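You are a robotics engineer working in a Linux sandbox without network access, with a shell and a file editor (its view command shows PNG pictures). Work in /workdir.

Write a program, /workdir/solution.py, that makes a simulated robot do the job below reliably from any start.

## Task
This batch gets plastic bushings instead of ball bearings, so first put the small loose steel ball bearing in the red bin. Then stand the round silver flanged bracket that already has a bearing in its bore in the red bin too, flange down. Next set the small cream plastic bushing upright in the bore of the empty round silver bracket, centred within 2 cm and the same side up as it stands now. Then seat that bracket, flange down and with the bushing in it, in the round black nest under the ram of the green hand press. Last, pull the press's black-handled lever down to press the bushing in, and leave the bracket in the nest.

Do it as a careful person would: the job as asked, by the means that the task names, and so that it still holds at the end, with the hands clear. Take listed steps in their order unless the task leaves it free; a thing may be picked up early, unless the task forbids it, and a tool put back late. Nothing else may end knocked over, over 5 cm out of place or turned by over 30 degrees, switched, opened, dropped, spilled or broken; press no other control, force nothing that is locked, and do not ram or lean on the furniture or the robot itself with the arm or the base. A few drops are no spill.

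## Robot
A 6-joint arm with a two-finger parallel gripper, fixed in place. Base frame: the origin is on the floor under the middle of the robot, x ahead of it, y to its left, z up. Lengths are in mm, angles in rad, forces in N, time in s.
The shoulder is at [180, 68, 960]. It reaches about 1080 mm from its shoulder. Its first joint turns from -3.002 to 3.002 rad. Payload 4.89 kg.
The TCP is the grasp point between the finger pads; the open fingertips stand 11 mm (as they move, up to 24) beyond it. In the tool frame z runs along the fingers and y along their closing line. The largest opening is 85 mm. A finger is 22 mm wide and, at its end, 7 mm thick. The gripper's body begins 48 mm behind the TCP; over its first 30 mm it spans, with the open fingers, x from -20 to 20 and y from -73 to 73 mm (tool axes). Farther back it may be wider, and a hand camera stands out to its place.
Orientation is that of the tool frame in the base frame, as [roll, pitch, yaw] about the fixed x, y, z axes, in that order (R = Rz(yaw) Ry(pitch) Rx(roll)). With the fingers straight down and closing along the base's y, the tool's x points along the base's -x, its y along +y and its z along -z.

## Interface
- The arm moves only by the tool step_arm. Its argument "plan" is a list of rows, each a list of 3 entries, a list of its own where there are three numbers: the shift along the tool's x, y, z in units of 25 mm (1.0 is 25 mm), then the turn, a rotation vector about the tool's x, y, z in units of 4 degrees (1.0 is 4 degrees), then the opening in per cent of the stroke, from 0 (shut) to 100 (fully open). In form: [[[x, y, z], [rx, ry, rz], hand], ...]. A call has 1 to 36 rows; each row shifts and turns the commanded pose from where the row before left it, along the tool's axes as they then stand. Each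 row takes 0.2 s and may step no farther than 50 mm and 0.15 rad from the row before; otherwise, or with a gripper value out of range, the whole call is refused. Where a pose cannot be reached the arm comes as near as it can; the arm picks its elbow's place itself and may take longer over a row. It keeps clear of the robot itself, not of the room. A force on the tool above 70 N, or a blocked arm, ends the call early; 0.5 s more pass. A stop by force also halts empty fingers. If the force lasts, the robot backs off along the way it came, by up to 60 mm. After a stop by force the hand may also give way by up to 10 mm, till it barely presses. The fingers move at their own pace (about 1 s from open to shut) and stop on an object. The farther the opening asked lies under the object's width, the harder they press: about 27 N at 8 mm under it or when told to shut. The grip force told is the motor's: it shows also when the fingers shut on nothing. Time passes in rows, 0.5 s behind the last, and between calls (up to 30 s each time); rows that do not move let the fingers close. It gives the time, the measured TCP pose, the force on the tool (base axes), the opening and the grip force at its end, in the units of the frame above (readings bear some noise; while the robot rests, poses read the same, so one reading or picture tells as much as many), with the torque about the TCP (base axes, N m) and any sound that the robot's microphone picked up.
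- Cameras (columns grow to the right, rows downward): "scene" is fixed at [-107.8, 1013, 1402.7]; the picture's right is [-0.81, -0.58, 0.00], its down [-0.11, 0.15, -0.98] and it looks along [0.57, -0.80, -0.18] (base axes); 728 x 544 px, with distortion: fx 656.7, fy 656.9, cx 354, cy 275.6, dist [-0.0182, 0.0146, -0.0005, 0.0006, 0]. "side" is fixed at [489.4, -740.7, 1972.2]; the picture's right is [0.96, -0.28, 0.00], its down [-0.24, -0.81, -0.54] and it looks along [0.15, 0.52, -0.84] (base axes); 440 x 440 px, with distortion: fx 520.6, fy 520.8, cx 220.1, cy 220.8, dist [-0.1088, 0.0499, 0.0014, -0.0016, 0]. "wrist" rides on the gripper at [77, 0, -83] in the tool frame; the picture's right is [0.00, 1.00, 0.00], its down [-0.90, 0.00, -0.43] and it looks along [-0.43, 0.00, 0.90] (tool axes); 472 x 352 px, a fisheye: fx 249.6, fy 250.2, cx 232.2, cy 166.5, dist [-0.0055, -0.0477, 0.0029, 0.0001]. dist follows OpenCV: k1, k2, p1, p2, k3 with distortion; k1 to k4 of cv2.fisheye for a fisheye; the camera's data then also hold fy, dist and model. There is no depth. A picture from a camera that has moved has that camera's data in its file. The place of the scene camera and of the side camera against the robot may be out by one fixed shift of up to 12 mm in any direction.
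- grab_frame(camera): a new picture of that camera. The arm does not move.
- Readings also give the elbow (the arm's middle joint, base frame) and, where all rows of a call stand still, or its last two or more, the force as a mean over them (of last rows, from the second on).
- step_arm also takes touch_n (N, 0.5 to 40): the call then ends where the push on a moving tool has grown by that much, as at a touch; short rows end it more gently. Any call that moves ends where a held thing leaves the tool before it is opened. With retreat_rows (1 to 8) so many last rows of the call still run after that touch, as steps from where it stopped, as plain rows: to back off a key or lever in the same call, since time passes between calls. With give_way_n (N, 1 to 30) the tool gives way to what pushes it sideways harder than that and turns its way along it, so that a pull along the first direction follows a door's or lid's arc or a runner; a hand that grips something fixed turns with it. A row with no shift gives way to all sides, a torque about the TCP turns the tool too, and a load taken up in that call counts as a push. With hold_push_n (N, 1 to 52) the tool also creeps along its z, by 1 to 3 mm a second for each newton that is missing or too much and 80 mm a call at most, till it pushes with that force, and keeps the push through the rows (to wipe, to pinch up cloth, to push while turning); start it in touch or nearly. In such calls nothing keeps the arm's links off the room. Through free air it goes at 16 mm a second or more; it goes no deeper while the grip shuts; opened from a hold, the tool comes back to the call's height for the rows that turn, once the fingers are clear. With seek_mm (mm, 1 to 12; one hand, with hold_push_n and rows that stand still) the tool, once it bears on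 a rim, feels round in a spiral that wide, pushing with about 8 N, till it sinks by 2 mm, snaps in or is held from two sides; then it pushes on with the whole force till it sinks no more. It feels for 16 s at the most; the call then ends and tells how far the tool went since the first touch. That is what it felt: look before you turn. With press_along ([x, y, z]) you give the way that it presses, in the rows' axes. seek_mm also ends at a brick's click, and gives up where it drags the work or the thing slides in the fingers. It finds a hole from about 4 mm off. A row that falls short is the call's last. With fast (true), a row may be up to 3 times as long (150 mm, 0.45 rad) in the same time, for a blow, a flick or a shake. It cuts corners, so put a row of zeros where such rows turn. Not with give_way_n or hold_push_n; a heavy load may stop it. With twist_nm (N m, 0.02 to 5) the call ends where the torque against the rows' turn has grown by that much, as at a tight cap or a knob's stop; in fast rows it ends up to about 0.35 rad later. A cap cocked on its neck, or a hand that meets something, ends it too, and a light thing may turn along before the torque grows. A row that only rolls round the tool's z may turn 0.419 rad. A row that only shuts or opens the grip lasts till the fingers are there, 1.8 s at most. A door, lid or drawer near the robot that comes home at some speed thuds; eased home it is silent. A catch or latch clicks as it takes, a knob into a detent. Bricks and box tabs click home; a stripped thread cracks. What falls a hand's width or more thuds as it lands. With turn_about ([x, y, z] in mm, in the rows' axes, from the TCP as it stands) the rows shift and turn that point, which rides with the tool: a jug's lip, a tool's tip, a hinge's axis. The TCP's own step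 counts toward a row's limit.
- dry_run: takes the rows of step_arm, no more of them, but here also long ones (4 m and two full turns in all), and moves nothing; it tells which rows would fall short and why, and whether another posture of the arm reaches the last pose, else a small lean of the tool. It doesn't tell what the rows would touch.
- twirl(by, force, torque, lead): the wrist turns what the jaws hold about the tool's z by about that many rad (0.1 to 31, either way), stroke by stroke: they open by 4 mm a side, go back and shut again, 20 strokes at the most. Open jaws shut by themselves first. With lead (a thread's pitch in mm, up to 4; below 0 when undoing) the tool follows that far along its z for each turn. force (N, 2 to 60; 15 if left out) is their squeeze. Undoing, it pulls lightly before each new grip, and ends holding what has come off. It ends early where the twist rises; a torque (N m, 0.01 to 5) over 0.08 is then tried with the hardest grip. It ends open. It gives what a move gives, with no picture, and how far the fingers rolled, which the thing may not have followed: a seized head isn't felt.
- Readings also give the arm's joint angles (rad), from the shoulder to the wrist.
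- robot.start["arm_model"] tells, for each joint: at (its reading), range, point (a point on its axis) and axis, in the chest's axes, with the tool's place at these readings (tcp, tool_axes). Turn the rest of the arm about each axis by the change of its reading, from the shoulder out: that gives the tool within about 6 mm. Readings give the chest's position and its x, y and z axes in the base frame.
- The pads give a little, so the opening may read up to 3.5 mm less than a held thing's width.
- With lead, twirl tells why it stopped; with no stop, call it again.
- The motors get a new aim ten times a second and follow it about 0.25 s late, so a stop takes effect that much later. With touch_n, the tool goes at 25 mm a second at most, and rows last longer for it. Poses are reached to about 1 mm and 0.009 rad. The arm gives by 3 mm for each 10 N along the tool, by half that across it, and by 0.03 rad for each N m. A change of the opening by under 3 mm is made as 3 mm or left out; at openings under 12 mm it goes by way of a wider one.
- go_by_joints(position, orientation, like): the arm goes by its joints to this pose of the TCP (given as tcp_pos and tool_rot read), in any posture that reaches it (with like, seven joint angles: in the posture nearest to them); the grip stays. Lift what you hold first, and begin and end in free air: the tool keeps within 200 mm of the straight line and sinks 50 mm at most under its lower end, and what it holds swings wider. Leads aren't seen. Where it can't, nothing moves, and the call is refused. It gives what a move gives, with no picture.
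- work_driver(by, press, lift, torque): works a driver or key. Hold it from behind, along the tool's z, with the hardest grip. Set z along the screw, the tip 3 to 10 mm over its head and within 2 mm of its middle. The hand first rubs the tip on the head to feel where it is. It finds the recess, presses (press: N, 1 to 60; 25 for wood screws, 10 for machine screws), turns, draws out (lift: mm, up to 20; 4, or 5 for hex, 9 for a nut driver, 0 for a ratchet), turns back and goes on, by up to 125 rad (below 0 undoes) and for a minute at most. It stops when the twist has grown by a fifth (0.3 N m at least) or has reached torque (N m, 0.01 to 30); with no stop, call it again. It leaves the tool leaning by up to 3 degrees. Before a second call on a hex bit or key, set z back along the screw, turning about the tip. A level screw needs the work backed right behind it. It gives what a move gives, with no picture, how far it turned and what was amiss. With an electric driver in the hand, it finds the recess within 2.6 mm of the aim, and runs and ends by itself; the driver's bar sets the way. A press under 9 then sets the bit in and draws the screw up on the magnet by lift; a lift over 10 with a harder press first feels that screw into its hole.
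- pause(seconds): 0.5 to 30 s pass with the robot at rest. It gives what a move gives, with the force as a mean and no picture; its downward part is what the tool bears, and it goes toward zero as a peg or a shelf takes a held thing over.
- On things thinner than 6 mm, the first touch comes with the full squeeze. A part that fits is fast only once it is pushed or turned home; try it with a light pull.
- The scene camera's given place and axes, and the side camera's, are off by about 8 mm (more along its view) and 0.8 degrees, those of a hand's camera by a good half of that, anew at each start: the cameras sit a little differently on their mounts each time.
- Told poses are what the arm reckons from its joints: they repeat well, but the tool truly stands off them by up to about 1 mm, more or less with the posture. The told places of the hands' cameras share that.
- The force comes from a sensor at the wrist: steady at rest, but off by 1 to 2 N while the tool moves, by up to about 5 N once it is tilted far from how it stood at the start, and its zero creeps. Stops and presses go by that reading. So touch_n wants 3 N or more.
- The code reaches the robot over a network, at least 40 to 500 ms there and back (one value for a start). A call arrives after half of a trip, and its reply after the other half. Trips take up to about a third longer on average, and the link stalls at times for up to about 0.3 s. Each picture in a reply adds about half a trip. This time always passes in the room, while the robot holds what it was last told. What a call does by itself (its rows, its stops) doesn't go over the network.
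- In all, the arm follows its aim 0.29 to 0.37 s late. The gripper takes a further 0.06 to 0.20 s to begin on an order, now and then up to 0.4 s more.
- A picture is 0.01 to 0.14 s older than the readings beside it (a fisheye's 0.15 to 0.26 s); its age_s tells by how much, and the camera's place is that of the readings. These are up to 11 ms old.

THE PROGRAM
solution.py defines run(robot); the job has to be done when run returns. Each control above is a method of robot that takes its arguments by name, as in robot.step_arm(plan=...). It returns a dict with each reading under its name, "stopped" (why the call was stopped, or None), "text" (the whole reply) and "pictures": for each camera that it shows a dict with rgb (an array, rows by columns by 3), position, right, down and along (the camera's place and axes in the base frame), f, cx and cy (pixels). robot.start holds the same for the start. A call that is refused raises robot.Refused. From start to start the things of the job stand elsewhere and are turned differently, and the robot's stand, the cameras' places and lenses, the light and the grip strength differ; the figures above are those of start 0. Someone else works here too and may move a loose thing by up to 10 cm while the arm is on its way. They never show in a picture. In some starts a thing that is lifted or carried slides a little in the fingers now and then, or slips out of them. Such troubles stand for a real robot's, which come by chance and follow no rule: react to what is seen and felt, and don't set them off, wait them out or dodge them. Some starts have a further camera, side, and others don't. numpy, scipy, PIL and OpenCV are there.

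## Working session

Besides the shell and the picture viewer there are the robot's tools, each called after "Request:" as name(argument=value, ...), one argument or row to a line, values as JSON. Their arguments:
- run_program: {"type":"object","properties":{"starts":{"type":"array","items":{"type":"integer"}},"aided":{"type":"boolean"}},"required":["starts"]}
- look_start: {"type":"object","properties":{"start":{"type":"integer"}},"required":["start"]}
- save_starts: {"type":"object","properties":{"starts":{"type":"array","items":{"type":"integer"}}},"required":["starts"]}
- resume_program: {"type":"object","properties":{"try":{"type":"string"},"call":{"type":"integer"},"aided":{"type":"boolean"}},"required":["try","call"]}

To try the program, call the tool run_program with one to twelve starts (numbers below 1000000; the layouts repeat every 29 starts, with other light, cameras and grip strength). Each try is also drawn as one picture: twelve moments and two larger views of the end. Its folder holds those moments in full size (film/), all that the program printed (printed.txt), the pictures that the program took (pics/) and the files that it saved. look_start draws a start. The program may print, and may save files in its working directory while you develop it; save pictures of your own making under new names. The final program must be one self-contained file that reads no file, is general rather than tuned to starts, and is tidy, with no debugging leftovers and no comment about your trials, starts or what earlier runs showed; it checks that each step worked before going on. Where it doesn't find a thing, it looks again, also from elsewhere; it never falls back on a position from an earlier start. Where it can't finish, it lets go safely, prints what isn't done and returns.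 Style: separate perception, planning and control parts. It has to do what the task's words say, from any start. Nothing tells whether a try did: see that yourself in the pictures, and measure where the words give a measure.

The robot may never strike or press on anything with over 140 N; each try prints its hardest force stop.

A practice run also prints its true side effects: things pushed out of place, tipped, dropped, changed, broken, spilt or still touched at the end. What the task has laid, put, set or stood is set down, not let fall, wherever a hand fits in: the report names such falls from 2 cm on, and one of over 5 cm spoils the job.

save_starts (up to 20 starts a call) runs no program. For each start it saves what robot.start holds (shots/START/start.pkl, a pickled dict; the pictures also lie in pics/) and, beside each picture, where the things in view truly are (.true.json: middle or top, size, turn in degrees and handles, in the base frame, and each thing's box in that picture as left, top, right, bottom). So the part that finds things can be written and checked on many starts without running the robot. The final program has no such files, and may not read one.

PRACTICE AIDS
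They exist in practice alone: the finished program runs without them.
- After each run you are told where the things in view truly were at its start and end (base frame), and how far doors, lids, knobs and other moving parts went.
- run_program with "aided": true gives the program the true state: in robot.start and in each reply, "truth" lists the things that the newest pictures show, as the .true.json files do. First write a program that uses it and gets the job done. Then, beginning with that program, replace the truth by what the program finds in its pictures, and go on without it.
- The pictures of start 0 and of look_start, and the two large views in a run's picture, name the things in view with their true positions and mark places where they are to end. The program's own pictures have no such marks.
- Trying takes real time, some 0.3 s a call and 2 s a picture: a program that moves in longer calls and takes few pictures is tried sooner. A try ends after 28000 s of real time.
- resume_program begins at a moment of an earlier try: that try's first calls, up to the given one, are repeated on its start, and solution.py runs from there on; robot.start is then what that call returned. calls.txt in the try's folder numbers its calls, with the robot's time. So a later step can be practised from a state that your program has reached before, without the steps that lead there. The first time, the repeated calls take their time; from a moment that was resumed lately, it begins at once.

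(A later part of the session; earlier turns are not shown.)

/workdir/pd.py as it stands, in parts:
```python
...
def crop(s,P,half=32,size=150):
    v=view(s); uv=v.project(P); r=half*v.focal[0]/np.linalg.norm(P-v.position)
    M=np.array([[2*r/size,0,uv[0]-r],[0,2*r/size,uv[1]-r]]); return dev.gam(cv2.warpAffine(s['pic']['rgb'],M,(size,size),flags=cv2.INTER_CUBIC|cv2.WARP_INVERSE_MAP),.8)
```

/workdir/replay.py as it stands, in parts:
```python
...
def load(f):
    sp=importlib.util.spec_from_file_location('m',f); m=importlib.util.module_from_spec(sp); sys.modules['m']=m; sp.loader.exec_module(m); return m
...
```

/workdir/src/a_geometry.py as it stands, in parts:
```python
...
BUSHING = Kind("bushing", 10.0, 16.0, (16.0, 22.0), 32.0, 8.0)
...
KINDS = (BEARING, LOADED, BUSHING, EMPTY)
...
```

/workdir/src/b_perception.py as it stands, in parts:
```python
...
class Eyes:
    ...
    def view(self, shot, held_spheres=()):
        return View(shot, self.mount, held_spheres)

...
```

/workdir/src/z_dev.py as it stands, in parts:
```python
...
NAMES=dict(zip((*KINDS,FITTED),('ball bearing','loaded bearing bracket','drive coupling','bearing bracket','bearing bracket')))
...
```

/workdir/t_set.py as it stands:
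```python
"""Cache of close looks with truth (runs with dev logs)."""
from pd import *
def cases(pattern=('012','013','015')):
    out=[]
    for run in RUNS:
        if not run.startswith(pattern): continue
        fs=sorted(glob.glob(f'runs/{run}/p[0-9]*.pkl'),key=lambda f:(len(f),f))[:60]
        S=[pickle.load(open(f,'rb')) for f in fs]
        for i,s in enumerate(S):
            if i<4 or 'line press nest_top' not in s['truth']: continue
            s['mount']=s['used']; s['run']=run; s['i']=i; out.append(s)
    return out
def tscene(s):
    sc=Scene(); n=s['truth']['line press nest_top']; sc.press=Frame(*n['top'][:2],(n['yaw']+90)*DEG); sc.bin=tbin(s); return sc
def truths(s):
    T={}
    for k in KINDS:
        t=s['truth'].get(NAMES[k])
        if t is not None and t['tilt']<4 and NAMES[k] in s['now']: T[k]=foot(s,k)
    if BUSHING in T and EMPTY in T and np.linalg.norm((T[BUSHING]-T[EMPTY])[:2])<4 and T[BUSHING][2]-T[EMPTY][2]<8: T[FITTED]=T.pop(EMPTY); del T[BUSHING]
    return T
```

Request:
run_program(
  starts=[130,131,132,133,134,135,136,137,138,139,140,142],
  aided=true,
)

```text
start 130: the program ran to its end; ended at 224 s after 111 calls; force stops 0; side effects: none; picture: runs/017_start130/film.png
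truly, at the start (base frame, mm): ball bearing middle [708.0, -134.0, 754.0], turned -12.0 degrees; red reject bin middle [911.0, 120.0, 787.0], turned 96.0 degrees; loaded bearing bracket middle [831.0, -234.0, 758.0], turned -160.0 degrees; red reject bin top [911.0, 120.0, 753.0], turned 96.0 degrees; drive coupling middle [945.0, -52.0, 758.0], turned -106.0 degrees; bearing bracket middle [767.0, -124.0, 758.0], turned -82.0 degrees; line press nest top [740.0, -380.0, 800.0], turned -90.0 degrees; line press lever middle [799.0, -434.0, 1265.0], turned to -0.0 degrees (shut 0.0, open 100.0)
truly, at the end (base frame, mm): ball bearing middle [708.0, -134.0, 754.0], turned -12.0 degrees; red reject bin middle [911.0, 120.0, 787.0], turned 96.0 degrees; loaded bearing bracket middle [922.0, 127.0, 762.0], turned 114.0 degrees; red reject bin top [911.0, 120.0, 753.0], turned 96.0 degrees; drive coupling middle [861.0, -9.0, 758.0], turned -88.0 degrees; bearing bracket middle [675.0, -17.0, 758.0], turned -8.0 degrees; line press nest top [740.0, -380.0, 800.0], turned -90.0 degrees; line press lever middle [799.0, -434.0, 1265.0], turned to -0.0 degrees (shut 0.0, open 100.0); ball bearing middle [922.0, 127.0, 772.0], slid to 0.0 (shut 0.0, open 6.0); line press ram middle [740.0, -380.0, 1025.0], slid to 0.0 (shut 0.0, open 40.0)
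truly, parts that move: line press lever turns from 0 (shut) to 100 (open) degrees: -0 at the start, -0 to -0 on the way, -0 at the end; line press ram slides from 0 (shut) to 40 (open) mm: 0 at the start, 0 to 0 on the way, 0 at the end; ball bearing slides from 0 (shut) to 6 (open) mm: 0 at the start, 0 to 0 on the way, 0 at the end; voltage source power switch turns from 0 (shut) to 50 (open) degrees: -0 at the start, -0 to -0 on the way, -0 at the end
loaded bracket bin 0 [922.0, 127.0, 762.0]
bushing the bushing is not where it was
empty bracket bench 0 [675.0, -17.0, 758.0]

start 131: the program ran to its end; ended at 244 s after 113 calls; force stops 0; side effects: line bracket tipped; line bracket was dropped, not set down; picture: runs/017_start131/film.png
truly, at the start (base frame, mm): ball bearing middle [187.0, 876.0, 754.0], turned 178.0 degrees; red reject bin middle [51.0, 731.0, 787.0], turned -95.0 degrees; loaded bearing bracket middle [169.0, 518.0, 758.0], turned 102.0 degrees; red reject bin top [51.0, 731.0, 753.0], turned -95.0 degrees; drive coupling middle [196.0, 603.0, 758.0], turned -47.0 degrees; bearing bracket middle [256.0, 631.0, 758.0], turned -53.0 degrees; line press nest top [382.0, 792.0, 800.0], turned 45.0 degrees; line press lever middle [378.0, 872.0, 1265.0], turned to -0.0 degrees (shut 0.0, open 100.0)
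truly, at the end (base frame, mm): ball bearing middle [187.0, 876.0, 754.0], turned 178.0 degrees; red reject bin middle [50.0, 731.0, 787.0], turned -95.0 degrees; loaded bearing bracket middle [0.0, 678.0, 771.0], turned 1.0 degrees; red reject bin top [50.0, 731.0, 753.0], turned -95.0 degrees; drive coupling middle [172.0, 694.0, 758.0], turned -42.0 degrees; bearing bracket middle [97.0, 461.0, 758.0], turned -59.0 degrees; line press nest top [382.0, 792.0, 800.0], turned 45.0 degrees; line press lever middle [378.0, 872.0, 1265.0], turned to -0.0 degrees (shut 0.0, open 100.0); ball bearing middle [-2.0, 678.0, 761.0], slid to 0.0 (shut 0.0, open 6.0); mains plug middle [-229.0, 774.0, 756.0], turned 145.0 degrees
truly, parts that move: line press lever turns from 0 (shut) to 100 (open) degrees: -0 at the start, -0 to -0 on the way, -0 at the end; line press ram slides from 0 (shut) to 40 (open) mm: 0 at the start, 0 to 0 on the way, 0 at the end; ball bearing slides from 0 (shut) to 6 (open) mm: 0 at the start, 0 to 0 on the way, 0 at the end; voltage source power switch turns from 0 (shut) to 50 (open) degrees: -0 at the start, -0 to -0 on the way, -0 at the end
loaded bracket bin 164 [0.0, 678.0, 771.0]
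bushing the bushing is not where it was
empty bracket bench 0 [97.0, 461.0, 758.0]

start 132: the program ran to its end; ended at 141 s after 60 calls; force stops 0; side effects: line bracket was dropped, not set down; picture: runs/017_start132/film.png
truly, at the start (base frame, mm): ball bearing middle [723.0, -123.0, 754.0], turned 124.0 degrees; red reject bin middle [917.0, -240.0, 787.0], turned -88.0 degrees; loaded bearing bracket middle [743.0, -537.0, 758.0], turned 25.0 degrees; red reject bin top [917.0, -240.0, 753.0], turned -88.0 degrees; drive coupling middle [717.0, 25.0, 758.0], turned -20.0 degrees; bearing bracket middle [792.0, -102.0, 758.0], turned 94.0 degrees; line press nest top [790.0, -430.0, 800.0], turned -90.0 degrees; line press lever middle [849.0, -484.0, 1265.0], turned to -0.0 degrees (shut 0.0, open 100.0)
truly, at the end (base frame, mm): ball bearing middle [723.0, -123.0, 754.0], turned 124.0 degrees; red reject bin middle [917.0, -240.0, 787.0], turned -88.0 degrees; loaded bearing bracket middle [908.0, -312.0, 762.0], turned -28.0 degrees; red reject bin top [917.0, -240.0, 753.0], turned -88.0 degrees; drive coupling middle [717.0, 25.0, 758.0], turned -20.0 degrees; bearing bracket middle [792.0, -102.0, 758.0], turned 94.0 degrees; line press nest top [790.0, -430.0, 800.0], turned -90.0 degrees; line press lever middle [849.0, -484.0, 1265.0], turned to -0.0 degrees (shut 0.0, open 100.0); ball bearing middle [908.0, -312.0, 772.0], slid to 0.0 (shut 0.0, open 6.0); line press ram middle [790.0, -430.0, 1025.0], slid to 0.0 (shut 0.0, open 40.0); tape roll middle [800.0, -654.0, 822.0], turned -150.0 degrees; tape roll middle [800.0, -654.0, 774.0], turned 180.0 degrees
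truly, parts that move: line press lever turns from 0 (shut) to 100 (open) degrees: -0 at the start, -0 to -0 on the way, -0 at the end; line press ram slides from 0 (shut) to 40 (open) mm: 0 at the start, 0 to 0 on the way, 0 at the end; ball bearing slides from 0 (shut) to 6 (open) mm: 0 at the start, 0 to 0 on the way, 0 at the end; voltage source power switch turns from 0 (shut) to 50 (open) degrees: -0 at the start, -0 to -0 on the way, -0 at the end; power meter power switch turns from 0 (shut) to 50 (open) degrees: -0 at the start, -0 to -0 on the way, -0 at the end
loaded bracket a move was refused: row 1 steps farther than a row can; nothing moved
bushing a move was refused: row 1 steps farther than a row can; nothing moved
empty bracket a move was refused: row 1 steps farther than a row can; nothing moved

start 133: the program ran to its end; ended at 207 s after 95 calls; force stops 0; side effects: line bracket tipped; line bracket was dropped, not set down; picture: runs/017_start133/film.png
truly, at the start (base frame, mm): ball bearing middle [730.0, -282.0, 754.0], turned 31.0 degrees; red reject bin middle [944.0, -80.0, 787.0], turned -85.0 degrees; loaded bearing bracket middle [849.0, -266.0, 758.0], turned -47.0 degrees; red reject bin top [944.0, -80.0, 753.0], turned -85.0 degrees; drive coupling middle [842.0, 239.0, 758.0], turned -57.0 degrees; bearing bracket middle [702.0, -80.0, 758.0], turned 115.0 degrees; line press nest top [740.0, -380.0, 800.0], turned -90.0 degrees; line press lever middle [799.0, -434.0, 1265.0], turned to -0.0 degrees (shut 0.0, open 100.0)
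truly, at the end (base frame, mm): ball bearing middle [730.0, -282.0, 754.0], turned 31.0 degrees; red reject bin middle [943.0, -80.0, 787.0], turned -85.0 degrees; loaded bearing bracket middle [906.0, -64.0, 768.0], turned 19.0 degrees; red reject bin top [943.0, -80.0, 753.0], turned -85.0 degrees; drive coupling middle [842.0, 239.0, 758.0], turned -57.0 degrees; bearing bracket middle [717.0, -50.0, 758.0], turned 13.0 degrees; line press nest top [740.0, -380.0, 800.0], turned -90.0 degrees; line press lever middle [799.0, -434.0, 1265.0], turned to -0.0 degrees (shut 0.0, open 100.0); ball bearing middle [906.0, -64.0, 758.0], slid to 0.0 (shut 0.0, open 6.0); line press ram middle [740.0, -380.0, 1025.0], slid to 0.0 (shut 0.0, open 40.0)
truly, parts that move: line press lever turns from 0 (shut) to 100 (open) degrees: -0 at the start, -0 to -0 on the way, -0 at the end; line press ram slides from 0 (shut) to 40 (open) mm: 0 at the start, 0 to 0 on the way, 0 at the end; ball bearing slides from 0 (shut) to 6 (open) mm: 0 at the start, 0 to 0 on the way, 0 at the end; power meter power switch turns from 0 (shut) to 50 (open) degrees: -0 at the start, -0 to -0 on the way, -0 at the end
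loaded bracket bin 180 [906.0, -64.0, 768.0]
bushing the way down is no longer free
empty bracket the fingers have lost their hold

start 134: the program ran to its end; ended at 286 s after 132 calls; force stops 0; side effects: coupling tipped; picture: runs/017_start134/film.png
truly, at the start (base frame, mm): ball bearing middle [816.0, 24.0, 754.0], turned -178.0 degrees; red reject bin middle [950.0, -209.0, 787.0], turned 135.0 degrees; loaded bearing bracket middle [745.0, -247.0, 758.0], turned 103.0 degrees; red reject bin top [950.0, -209.0, 753.0], turned 135.0 degrees; drive coupling middle [808.0, 149.0, 758.0], turned 72.0 degrees; bearing bracket middle [772.0, -75.0, 758.0], turned 110.0 degrees; line press nest top [790.0, -380.0, 800.0], turned -90.0 degrees; line press lever middle [849.0, -434.0, 1265.0], turned to -0.0 degrees (shut 0.0, open 100.0)
truly, at the end (base frame, mm): ball bearing middle [816.0, 24.0, 754.0], turned -178.0 degrees; red reject bin middle [950.0, -209.0, 787.0], turned 135.0 degrees; loaded bearing bracket middle [734.0, -266.0, 758.0], turned 101.0 degrees; red reject bin top [950.0, -209.0, 753.0], turned 135.0 degrees; drive coupling middle [751.0, 172.0, 759.0], turned 79.0 degrees; bearing bracket middle [806.0, -302.0, 793.0], turned 86.0 degrees; line press nest top [790.0, -380.0, 800.0], turned -90.0 degrees; line press lever middle [849.0, -434.0, 1265.0], turned to -0.0 degrees (shut 0.0, open 100.0); ball bearing middle [734.0, -266.0, 768.0], slid to 0.0 (shut 0.0, open 6.0); line press ram middle [790.0, -380.0, 1025.0], slid to 0.0 (shut 0.0, open 40.0); tape roll middle [759.0, -550.0, 822.0], turned -150.0 degrees; tape roll middle [759.0, -550.0, 774.0], turned 180.0 degrees
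truly, parts that move: line press lever turns from 0 (shut) to 100 (open) degrees: -0 at the start, -0 to -0 on the way, -0 at the end; line press ram slides from 0 (shut) to 40 (open) mm: 0 at the start, 0 to 0 on the way, 0 at the end; ball bearing slides from 0 (shut) to 6 (open) mm: 0 at the start, 0 to 0 on the way, 0 at the end; voltage source power switch turns from 0 (shut) to 50 (open) degrees: -0 at the start, -0 to -0 on the way, -0 at the end; power meter power switch turns from 0 (shut) to 50 (open) degrees: -0 at the start, -0 to -0 on the way, -0 at the end
loaded bracket the fingers have lost their hold
bushing bench 90 [751.0, 172.0, 759.0]
empty bracket press 0 [806.0, -302.0, 793.0]

start 135: the program ran to its end; ended at 299 s after 128 calls; force stops 0; side effects: coupling tipped; picture: runs/017_start135/film.png
truly, at the start (base frame, mm): ball bearing middle [718.0, -32.0, 754.0], turned -148.0 degrees; red reject bin middle [997.0, -166.0, 787.0], turned -75.0 degrees; loaded bearing bracket middle [781.0, -257.0, 758.0], turned -5.0 degrees; red reject bin top [997.0, -166.0, 753.0], turned -75.0 degrees; drive coupling middle [977.0, 121.0, 758.0], turned 59.0 degrees; bearing bracket middle [836.0, -84.0, 758.0], turned 143.0 degrees; line press nest top [790.0, -380.0, 800.0], turned -90.0 degrees; line press lever middle [849.0, -434.0, 1265.0], turned to -0.0 degrees (shut 0.0, open 100.0)
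truly, at the end (base frame, mm): ball bearing middle [718.0, -32.0, 754.0], turned -148.0 degrees; red reject bin middle [997.0, -166.0, 787.0], turned -75.0 degrees; loaded bearing bracket middle [781.0, -257.0, 758.0], turned -5.0 degrees; red reject bin top [997.0, -166.0, 753.0], turned -75.0 degrees; drive coupling middle [876.0, 142.0, 759.0], turned -111.0 degrees; bearing bracket middle [738.0, -329.0, 793.0], turned 44.0 degrees; line press nest top [790.0, -380.0, 800.0], turned -90.0 degrees; line press lever middle [849.0, -434.0, 1265.0], turned to -0.0 degrees (shut 0.0, open 100.0); ball bearing middle [781.0, -257.0, 768.0], slid to 0.0 (shut 0.0, open 6.0); line press ram middle [790.0, -380.0, 1025.0], slid to 0.0 (shut 0.0, open 40.0); tape roll middle [800.0, -595.0, 822.0], turned -150.0 degrees; tape roll middle [800.0, -595.0, 774.0], turned 180.0 degrees
truly, parts that move: line press lever turns from 0 (shut) to 100 (open) degrees: -0 at the start, -0 to -0 on the way, -0 at the end; line press ram slides from 0 (shut) to 40 (open) mm: 0 at the start, 0 to 0 on the way, 0 at the end; ball bearing slides from 0 (shut) to 6 (open) mm: 0 at the start, 0 to 0 on the way, 0 at the end; voltage source power switch turns from 0 (shut) to 50 (open) degrees: -0 at the start, -0 to -0 on the way, -0 at the end; power meter power switch turns from 0 (shut) to 50 (open) degrees: -0 at the start, -0 to -0 on the way, -0 at the end
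loaded bracket the way down is no longer free
bushing bench 90 [876.0, 142.0, 759.0]
empty bracket press 0 [738.0, -329.0, 793.0]

start 136: the program ran to its end; ended at 347 s after 141 calls; force stops 0; side effects: line bracket tipped; coupling tipped; coupling was dropped, not set down; picture: runs/017_start136/film.png
truly, at the start (base frame, mm): ball bearing middle [900.0, -157.0, 754.0], turned -174.0 degrees; red reject bin middle [924.0, 8.0, 787.0], turned -152.0 degrees; loaded bearing bracket middle [682.0, -17.0, 758.0], turned -132.0 degrees; red reject bin top [924.0, 8.0, 753.0], turned -152.0 degrees; drive coupling middle [738.0, 56.0, 758.0], turned 169.0 degrees; bearing bracket middle [760.0, 8.0, 758.0], turned -1.0 degrees; line press nest top [740.0, -380.0, 800.0], turned -90.0 degrees; line press lever middle [799.0, -434.0, 1265.0], turned to -0.0 degrees (shut 0.0, open 100.0)
truly, at the end (base frame, mm): ball bearing middle [900.0, -157.0, 754.0], turned -174.0 degrees; red reject bin middle [924.0, 7.0, 787.0], turned -152.0 degrees; loaded bearing bracket middle [880.0, -61.0, 771.0], turned -27.0 degrees; red reject bin top [924.0, 7.0, 753.0], turned -152.0 degrees; drive coupling middle [702.0, 178.0, 759.0], turned -78.0 degrees; bearing bracket middle [677.0, -265.0, 758.0], turned -159.0 degrees; line press nest top [740.0, -380.0, 800.0], turned -90.0 degrees; line press lever middle [799.0, -434.0, 1265.0], turned to -0.0 degrees (shut 0.0, open 100.0); line press ram middle [740.0, -380.0, 1025.0], slid to 0.0 (shut 0.0, open 40.0); ball bearing middle [882.0, -53.0, 765.0], slid to 0.0 (shut 0.0, open 6.0); tape roll middle [750.0, -593.0, 822.0], turned -150.0 degrees; tape roll middle [750.0, -593.0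, 774.0], turned 180.0 degrees
truly, parts that move: line press lever turns from 0 (shut) to 100 (open) degrees: -0 at the start, -0 to -0 on the way, -0 at the end; line press ram slides from 0 (shut) to 40 (open) mm: 0 at the start, 0 to 0 on the way, 0 at the end; voltage source power switch turns from 0 (shut) to 50 (open) degrees: -0 at the start, -0 to -0 on the way, -0 at the end; ball bearing slides from 0 (shut) to 6 (open) mm: 0 at the start, 0 to 0 on the way, 0 at the end; power meter power switch turns from 0 (shut) to 50 (open) degrees: -0 at the start, -0 to -0 on the way, -0 at the end
loaded bracket bin 124 [880.0, -61.0, 771.0]
bushing bench 90 [702.0, 178.0, 759.0]
empty bracket press 0 [677.0, -265.0, 758.0]

start 137: the program ran to its end; ended at 332 s after 141 calls; force stops 0; side effects: line bracket tipped; coupling tipped; line bracket was dropped, not set down; picture: runs/017_start137/film.png
truly, at the start (base frame, mm): ball bearing middle [974.0, -135.0, 754.0], turned 90.0 degrees; red reject bin middle [889.0, -25.0, 787.0], turned 6.0 degrees; loaded bearing bracket middle [712.0, -25.0, 758.0], turned -119.0 degrees; red reject bin top [889.0, -25.0, 753.0], turned 6.0 degrees; drive coupling middle [793.0, 198.0, 758.0], turned -131.0 degrees; bearing bracket middle [719.0, -105.0, 758.0], turned 61.0 degrees; line press nest top [740.0, -380.0, 800.0], turned -90.0 degrees; line press lever middle [799.0, -434.0, 1265.0], turned to -0.0 degrees (shut 0.0, open 100.0)
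truly, at the end (base frame, mm): ball bearing middle [974.0, -135.0, 754.0], turned 90.0 degrees; red reject bin middle [888.0, -25.0, 787.0], turned 7.0 degrees; loaded bearing bracket middle [858.0, -23.0, 771.0], turned 84.0 degrees; red reject bin top [888.0, -25.0, 753.0], turned 7.0 degrees; drive coupling middle [777.0, 246.0, 759.0], turned 19.0 degrees; bearing bracket middle [694.0, -321.0, 793.0], turned -33.0 degrees; line press nest top [740.0, -380.0, 800.0], turned -90.0 degrees; line press lever middle [799.0, -434.0, 1265.0], turned to -0.0 degrees (shut 0.0, open 100.0); line press ram middle [740.0, -380.0, 1025.0], slid to 0.0 (shut 0.0, open 40.0); tape roll middle [789.0, -550.0, 822.0], turned -150.0 degrees; tape roll middle [789.0, -550.0, 774.0], turned 180.0 degrees; ball bearing middle [851.0, -20.0, 765.0], slid to 0.0 (shut 0.0, open 6.0)
truly, parts that move: line press lever turns from 0 (shut) to 100 (open) degrees: -0 at the start, -0 to -0 on the way, -0 at the end; line press ram slides from 0 (shut) to 40 (open) mm: 0 at the start, 0 to 0 on the way, 0 at the end; ball bearing slides from 0 (shut) to 6 (open) mm: 0 at the start, 0 to 0 on the way, 0 at the end; voltage source power switch turns from 0 (shut) to 50 (open) degrees: -0 at the start, -0 to -0 on the way, -0 at the end; power meter power switch turns from 0 (shut) to 50 (open) degrees: -0 at the start, -0 to -0 on the way, -0 at the end
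loaded bracket bin 124 [858.0, -23.0, 771.0]
bushing bench 90 [777.0, 246.0, 759.0]
empty bracket press 0 [694.0, -321.0, 793.0]

start 138: the program ran to its end; ended at 301 s after 138 calls; force stops 0; side effects: line bracket tipped; coupling tipped; picture: runs/017_start138/film.png
truly, at the start (base frame, mm): ball bearing middle [980.0, -183.0, 754.0], turned 54.0 degrees; red reject bin middle [940.0, 57.0, 787.0], turned -104.0 degrees; loaded bearing bracket middle [783.0, -1.0, 758.0], turned -171.0 degrees; red reject bin top [940.0, 57.0, 753.0], turned -104.0 degrees; drive coupling middle [692.0, -37.0, 758.0], turned 30.0 degrees; bearing bracket middle [707.0, -96.0, 758.0], turned -68.0 degrees; line press nest top [740.0, -380.0, 800.0], turned -90.0 degrees; line press lever middle [799.0, -434.0, 1265.0], turned to -0.0 degrees (shut 0.0, open 100.0)
truly, at the end (base frame, mm): ball bearing middle [980.0, -183.0, 754.0], turned 54.0 degrees; red reject bin middle [940.0, 54.0, 787.0], turned -103.0 degrees; loaded bearing bracket middle [891.0, 0.0, 768.0], turned -135.0 degrees; red reject bin top [940.0, 54.0, 753.0], turned -103.0 degrees; drive coupling middle [794.0, -40.0, 759.0], turned 132.0 degrees; bearing bracket middle [736.0, -277.0, 758.0], turned 108.0 degrees; line press nest top [740.0, -380.0, 800.0], turned -90.0 degrees; line press lever middle [799.0, -434.0, 1265.0], turned to -0.0 degrees (shut 0.0, open 100.0); line press ram middle [740.0, -380.0, 1025.0], slid to 0.0 (shut 0.0, open 40.0); tape roll middle [750.0, -531.0, 822.0], turned -150.0 degrees; tape roll middle [750.0, -531.0, 774.0], turned 180.0 degrees; ball bearing middle [891.0, 0.0, 758.0], slid to 0.0 (shut 0.0, open 6.0)
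truly, parts that move: line press lever turns from 0 (shut) to 100 (open) degrees: -0 at the start, -0 to -0 on the way, -0 at the end; line press ram slides from 0 (shut) to 40 (open) mm: 0 at the start, 0 to 0 on the way, 0 at the end; ball bearing slides from 0 (shut) to 6 (open) mm: 0 at the start, 0 to 0 on the way, 0 at the end; voltage source power switch turns from 0 (shut) to 50 (open) degrees: -0 at the start, -0 to -0 on the way, -0 at the end; power meter power switch turns from 0 (shut) to 50 (open) degrees: -0 at the start, -0 to -0 on the way, -0 at the end
loaded bracket bin 180 [891.0, 0.0, 768.0]
bushing bench 90 [732.0, 7.0, 759.0]
empty bracket press 180 [736.0, -277.0, 758.0]

start 139: the program ran to its end; ended at 299 s after 139 calls; force stops 0; side effects: line bracket tipped; coupling tipped; line bracket was dropped, not set down; picture: runs/017_start139/film.png
truly, at the start (base frame, mm): ball bearing middle [641.0, 338.0, 754.0], turned -179.0 degrees; red reject bin middle [650.0, 619.0, 787.0], turned -35.0 degrees; loaded bearing bracket middle [783.0, 511.0, 758.0], turned -98.0 degrees; red reject bin top [650.0, 619.0, 753.0], turned -35.0 degrees; drive coupling middle [484.0, 626.0, 758.0], turned -54.0 degrees; bearing bracket middle [730.0, 402.0, 758.0], turned 148.0 degrees; line press nest top [792.0, 255.0, 800.0], turned -45.0 degrees; line press lever middle [872.0, 258.0, 1265.0], turned to -0.0 degrees (shut 0.0, open 100.0)
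truly, at the end (base frame, mm): ball bearing middle [641.0, 338.0, 754.0], turned -179.0 degrees; red reject bin middle [650.0, 619.0, 787.0], turned -35.0 degrees; loaded bearing bracket middle [702.0, 639.0, 771.0], turned 154.0 degrees; red reject bin top [650.0, 619.0, 753.0], turned -35.0 degrees; drive coupling middle [422.0, 601.0, 758.0], turned 6.0 degrees; bearing bracket middle [730.0, 304.0, 793.0], turned 66.0 degrees; line press nest top [792.0, 255.0, 800.0], turned -45.0 degrees; line press lever middle [872.0, 258.0, 1265.0], turned to -0.0 degrees (shut 0.0, open 100.0); line press ram middle [792.0, 255.0, 1025.0], slid to 0.0 (shut 0.0, open 40.0); tape roll middle [975.0, 86.0, 822.0], turned -105.0 degrees; tape roll middle [975.0, 86.0, 774.0], turned -135.0 degrees; ball bearing middle [703.0, 648.0, 765.0], slid to 0.0 (shut 0.0, open 6.0)
truly, parts that move: line press lever turns from 0 (shut) to 100 (open) degrees: -0 at the start, -0 to -0 on the way, -0 at the end; line press ram slides from 0 (shut) to 40 (open) mm: 0 at the start, 0 to 0 on the way, 0 at the end; ball bearing slides from 0 (shut) to 6 (open) mm: 0 at the start, 0 to 0 on the way, 0 at the end; voltage source power switch turns from 0 (shut) to 50 (open) degrees: -0 at the start, -0 to -0 on the way, -0 at the end; power meter power switch turns from 0 (shut) to 50 (open) degrees: -0 at the start, -0 to -0 on the way, -0 at the end
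loaded bracket bin 124 [702.0, 639.0, 771.0]
bushing bench 180 [422.0, 601.0, 758.0]
empty bracket press 0 [730.0, 304.0, 793.0]

start 140: the program ran to its end; ended at 304 s after 145 calls; force stops 0; side effects: line bracket tipped; coupling tipped; line bracket was dropped, not set down; picture: runs/017_start140/film.png
truly, at the start (base frame, mm): ball bearing middle [625.0, 621.0, 754.0], turned 39.0 degrees; red reject bin middle [734.0, 502.0, 787.0], turned 153.0 degrees; loaded bearing bracket middle [557.0, 420.0, 758.0], turned 36.0 degrees; red reject bin top [734.0, 502.0, 753.0], turned 153.0 degrees; drive coupling middle [332.0, 599.0, 758.0], turned 140.0 degrees; bearing bracket middle [472.0, 598.0, 758.0], turned 112.0 degrees; line press nest top [792.0, 255.0, 800.0], turned -45.0 degrees; line press lever middle [872.0, 258.0, 1265.0], turned to -0.0 degrees (shut 0.0, open 100.0)
truly, at the end (base frame, mm): ball bearing middle [625.0, 621.0, 754.0], turned 39.0 degrees; red reject bin middle [734.0, 502.0, 787.0], turned 153.0 degrees; loaded bearing bracket middle [722.0, 556.0, 772.0], turned -29.0 degrees; red reject bin top [734.0, 502.0, 753.0], turned 153.0 degrees; drive coupling middle [365.0, 664.0, 758.0], turned 154.0 degrees; bearing bracket middle [699.0, 337.0, 758.0], turned 31.0 degrees; line press nest top [792.0, 255.0, 800.0], turned -45.0 degrees; line press lever middle [872.0, 258.0, 1265.0], turned to -0.0 degrees (shut 0.0, open 100.0); ball bearing middle [726.0, 551.0, 764.0], slid to 0.0 (shut 0.0, open 6.0); line press ram middle [792.0, 255.0, 1025.0], slid to 0.0 (shut 0.0, open 40.0); tape roll middle [889.0, 111.0, 822.0], turned -105.0 degrees; tape roll middle [889.0, 111.0, 774.0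], turned -135.0 degrees
truly, parts that move: line press lever turns from 0 (shut) to 100 (open) degrees: -0 at the start, -0 to -0 on the way, -0 at the end; line press ram slides from 0 (shut) to 40 (open) mm: 0 at the start, 0 to 0 on the way, 0 at the end; ball bearing slides from 0 (shut) to 6 (open) mm: 0 at the start, 0 to 0 on the way, 0 at the end; power meter power switch turns from 0 (shut) to 50 (open) degrees: -0 at the start, -0 to -0 on the way, -0 at the end
loaded bracket bin 141 [722.0, 556.0, 772.0]
bushing bench 180 [365.0, 664.0, 758.0]
empty bracket press 180 [699.0, 337.0, 758.0]

start 142: the program ran to its end; ended at 294 s after 144 calls; force stops 0; side effects: line bracket tipped; coupling tipped; picture: runs/017_start142/film.png
truly, at the start (base frame, mm): ball bearing middle [686.0, -5.0, 754.0], turned 4.0 degrees; red reject bin middle [942.0, -25.0, 787.0], turned -80.0 degrees; loaded bearing bracket middle [784.0, -124.0, 758.0], turned -177.0 degrees; red reject bin top [942.0, -25.0, 753.0], turned -80.0 degrees; drive coupling middle [776.0, 45.0, 758.0], turned 43.0 degrees; bearing bracket middle [675.0, 72.0, 758.0], turned -62.0 degrees; line press nest top [740.0, -380.0, 800.0], turned -90.0 degrees; line press lever middle [799.0, -434.0, 1265.0], turned to -0.0 degrees (shut 0.0, open 100.0)
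truly, at the end (base frame, mm): ball bearing middle [686.0, -5.0, 754.0], turned 4.0 degrees; red reject bin middle [942.0, -26.0, 787.0], turned -80.0 degrees; loaded bearing bracket middle [914.0, -105.0, 768.0], turned -133.0 degrees; red reject bin top [942.0, -26.0, 753.0], turned -80.0 degrees; drive coupling middle [780.0, 182.0, 759.0], turned 162.0 degrees; bearing bracket middle [694.0, -320.0, 793.0], turned -175.0 degrees; line press nest top [740.0, -380.0, 800.0], turned -90.0 degrees; line press lever middle [799.0, -434.0, 1265.0], turned to -0.0 degrees (shut 0.0, open 100.0); line press ram middle [740.0, -380.0, 1025.0], slid to 0.0 (shut 0.0, open 40.0); tape roll middle [750.0, -591.0, 822.0], turned -150.0 degrees; tape roll middle [750.0, -591.0, 774.0], turned 180.0 degrees; ball bearing middle [914.0, -105.0, 758.0], slid to 0.0 (shut 0.0, open 6.0)
truly, parts that move: line press lever turns from 0 (shut) to 100 (open) degrees: -0 at the start, -0 to -0 on the way, -0 at the end; line press ram slides from 0 (shut) to 40 (open) mm: 0 at the start, 0 to 0 on the way, 0 at the end; ball bearing slides from 0 (shut) to 6 (open) mm: 0 at the start, 0 to 0 on the way, 0 at the end; voltage source power switch turns from 0 (shut) to 50 (open) degrees: -0 at the start, -0 to -0 on the way, -0 at the end; power meter power switch turns from 0 (shut) to 50 (open) degrees: -0 at the start, -0 to -0 on the way, -0 at the end
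loaded bracket bin 180 [914.0, -105.0, 768.0]
bushing bench 90 [780.0, 182.0, 759.0]
empty bracket press 0 [694.0, -320.0, 793.0]
```

```bash
cd /workdir; python - <<'E'
import pickle,numpy as np
L=pickle.load(open('runs/017_start132/log.pkl','rb'))
for r,n,t in L[-8:]: print(r['t'],r['where'],n,r['tcp_pos'],r['tool_rot'],r['stopped'],np.round(r['joint angles'],2) if 'joint angles' in r else [k for k in r if 'joint' in k])
E
tail -4 runs/017_start133/notes.txt | cut -c1-200;  grep -n "sight 12" runs/017_start13[35]/notes.txt | cut -c1-200
cat > t_drop.py <<'E'
from t_set import *
import re
LAB={k.label:k for k in KINDS}
def drops(pat='017*'):
    out=[]
    for d in sorted(glob.glob('runs/'+pat)):
        cur=None
        for l in open(d+'/notes.txt'):
            w=l.split()
            if len(w)>1 and w[1]=='DROP': cur=dict(run=d[5:],kind=LAB[' '.join(w[2:4]) if w[2]!='bushing' else 'bushing'],S=[]); out.append(cur)
            if len(w)>1 and w[1]=='VIEW':
                s=pickle.load(open(f'{d}/p%02d.pkl'%int(w[2]),'rb')); s['mount']=s['used']; cur['S'].append(s)
    for c in out: c['t']=c['S'][-1]['truth'][NAMES[c['kind']]]
    return out
if __name__=='__main__':
    D=drops(); 
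    for name,sel in (('a',[c for c in D if c['kind'] is BUSHING]),('b',[c for c in D if c['kind'] is not BUSHING and c['t']['tilt']>5])):
        rows=[]
        for c in sel:
            print(c['run'],c['kind'].label,c['t']['tilt'],[s['truth'][NAMES[c['kind']]]['centre'] for s in c['S']][::2],[round(np.linalg.norm(view(s).position-c['t']['centre'])) for s in c['S']])
            ims=[crop(s,np.array(s['truth'][NAMES[c['kind']]]['centre']),22 if name=='a' else 42,130) for s in c['S']]
            rows.append(np.hstack(ims+[ims[0]*0]*(5-len(ims))))
        if len(rows)%2: rows.append(rows[0]*0)
        h=len(rows)//2; cv2.imwrite(f'v/{name}.png',np.hstack([np.vstack(rows[:h]),np.vstack(rows[h:])])[:,:,::-1])
E
python t_drop.py
```

```text
118.2 _run/take/approach/follow/send 10 [743.4, -536.4, 779.3] [-3.138, -0.002, -1.581] None [-0.82  1.13  0.    0.75  1.89  1.57 -2.38]
120.0 _run/take/set_opening/send 1 [743.4, -536.4, 779.5] [-3.138, -0.002, -1.581] None [-0.82  1.13  0.    0.75  1.88  1.57 -2.38]
122.2 _run/take/rise/follow/send 6 [743.4, -536.3, 793.5] [-3.138, -0.002, -1.581] None [-0.82  1.12  0.    0.74  1.86  1.57 -2.38]
132.6 _run/travel/follow/send 35 [886.1, -246.6, 872.4] [3.138, -1.196, -1.81] None [-0.18  1.23  0.    0.67  1.75  2.76 -1.42]
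134.2 _run/let_go/set_opening/send 1 [886.0, -246.8, 872.5] [3.138, -1.194, -1.81] None [-0.18  1.23  0.    0.67  1.75  2.76 -1.42]
135.9 _run/set_opening/send 1 [886.0, -246.8, 872.5] [3.138, -1.194, -1.81] None [-0.18  1.23  0.    0.67  1.75  2.76 -1.42]
137.7 _run/follow/send 4 [890.3, -228.6, 880.2] [3.138, -1.194, -1.81] None [-0.16  1.23  0.    0.63  1.66  2.76 -1.36]
140.0 _run/go_to_see/travel/follow/send 36 [815.5, -228.6, 879.7] [3.14, -1.196, -1.81] None [-0.18  1.02  0.    1.09  1.95  2.76 -1.4 ]
60 p22 sight 20 [('emp', 0.73, [0.0, -0.5], [-1.5, -1.2])]
64 p23 sight 12 [('emp', 0.59, [-0.1, -0.6], [-1.2, -2.0])]
68 took empty bracket 30.8 tilt 45
69 STOP _run/travel/follow/send stopped in row 34: the held thing left the tool; the command [689.0, -70.1, 818.6]
runs/017_start133/notes.txt:15:28 p12 sight 12 [('loa', 0.58, [-0.2, -1.3], [2.9, -6.8])]
runs/017_start133/notes.txt:24:56 p20 sight 12 [('bus', 0.61, [-0.6, 0.2], [0.20000000298023224, 2.4000000953674316])]
runs/017_start133/notes.txt:26:64 p23 sight 12 [('emp', 0.59, [-0.1, -0.6], [-1.2, -2.0])]
runs/017_start135/notes.txt:21:36 p16 sight 12 [('loa', 0.6, [0.3, 0.2], [1.8, -6.5])]
runs/017_start135/notes.txt:23:44 p19 sight 12 [('bus', 0.57, [-1.5, 0.9], [0.20000000298023224, 2.299999952316284])]
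runs/017_start135/notes.txt:32:71 p27 sight 12 [('emp', 0.52, [-0.3, 0.2], [-0.2, -1.8])]
017_start134 bushing 90 [[751.0, 172.0, 759.0], [751.0, 172.0, 759.0], [751.0, 172.0, 759.0]] [202, 188, 188, 188, 147]
017_start135 bushing 90 [[876.0, 142.0, 759.0], [876.0, 142.0, 759.0], [876.0, 142.0, 759.0]] [196, 182, 181, 182, 141]
017_start136 bushing 90 [[702.0, 178.0, 759.0], [702.0, 178.0, 759.0], [702.0, 178.0, 759.0]] [195, 181, 180, 180, 141]
017_start137 bushing 90 [[777.0, 246.0, 759.0], [777.0, 246.0, 759.0], [777.0, 246.0, 759.0]] [198, 184, 184, 184, 144]
017_start138 bushing 90 [[732.0, 7.0, 759.0], [794.0, -40.0, 759.0], [794.0, -40.0, 759.0]] [226, 211, 214, 163, 175]
017_start139 bushing 180 [[422.0, 601.0, 758.0], [422.0, 601.0, 758.0], [422.0, 601.0, 758.0]] [196, 182, 182, 182, 141]
017_start140 bushing 180 [[365.0, 664.0, 758.0], [365.0, 664.0, 758.0], [365.0, 664.0, 758.0]] [197, 182, 182, 183, 143]
017_start142 bushing 90 [[780.0, 182.0, 759.0], [780.0, 182.0, 759.0], [780.0, 182.0, 759.0]] [194, 179, 179, 179, 140]
017_start131 loaded bracket 164 [[0.0, 678.0, 771.0], [0.0, 678.0, 771.0], [0.0, 678.0, 771.0]] [196, 181, 181, 181, 140]
017_start133 loaded bracket 180 [[906.0, -64.0, 768.0], [906.0, -64.0, 768.0], [906.0, -64.0, 768.0]] [192, 178, 178, 179, 138]
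017_start136 loaded bracket 124 [[880.0, -61.0, 771.0], [880.0, -61.0, 771.0], [880.0, -61.0, 771.0]] [187, 174, 172, 173, 132]
017_start137 loaded bracket 124 [[858.0, -23.0, 771.0], [858.0, -23.0, 771.0], [858.0, -23.0, 771.0]] [190, 177, 177, 177, 136]
017_start138 loaded bracket 180 [[891.0, 0.0, 768.0], [891.0, 0.0, 768.0], [891.0, 0.0, 768.0]] [189, 175, 174, 176, 135]
017_start138 empty bracket 180 [[736.0, -277.0, 758.0], [736.0, -277.0, 758.0], [736.0, -277.0, 758.0]] [197, 182, 182, 182, 142]
017_start139 loaded bracket 124 [[702.0, 639.0, 771.0], [702.0, 639.0, 771.0], [702.0, 639.0, 771.0]] [187, 173, 174, 173, 132]
017_start140 loaded bracket 141 [[722.0, 556.0, 772.0], [722.0, 556.0, 772.0], [722.0, 556.0, 772.0]] [187, 173, 174, 173, 132]
017_start140 empty bracket 180 [[699.0, 337.0, 758.0], [699.0, 337.0, 758.0], [699.0, 337.0, 758.0]] [198, 183, 182, 184, 144]
017_start142 loaded bracket 180 [[914.0, -105.0, 768.0], [914.0, -105.0, 768.0], [914.0, -105.0, 768.0]] [189, 175, 174, 176, 135]
```

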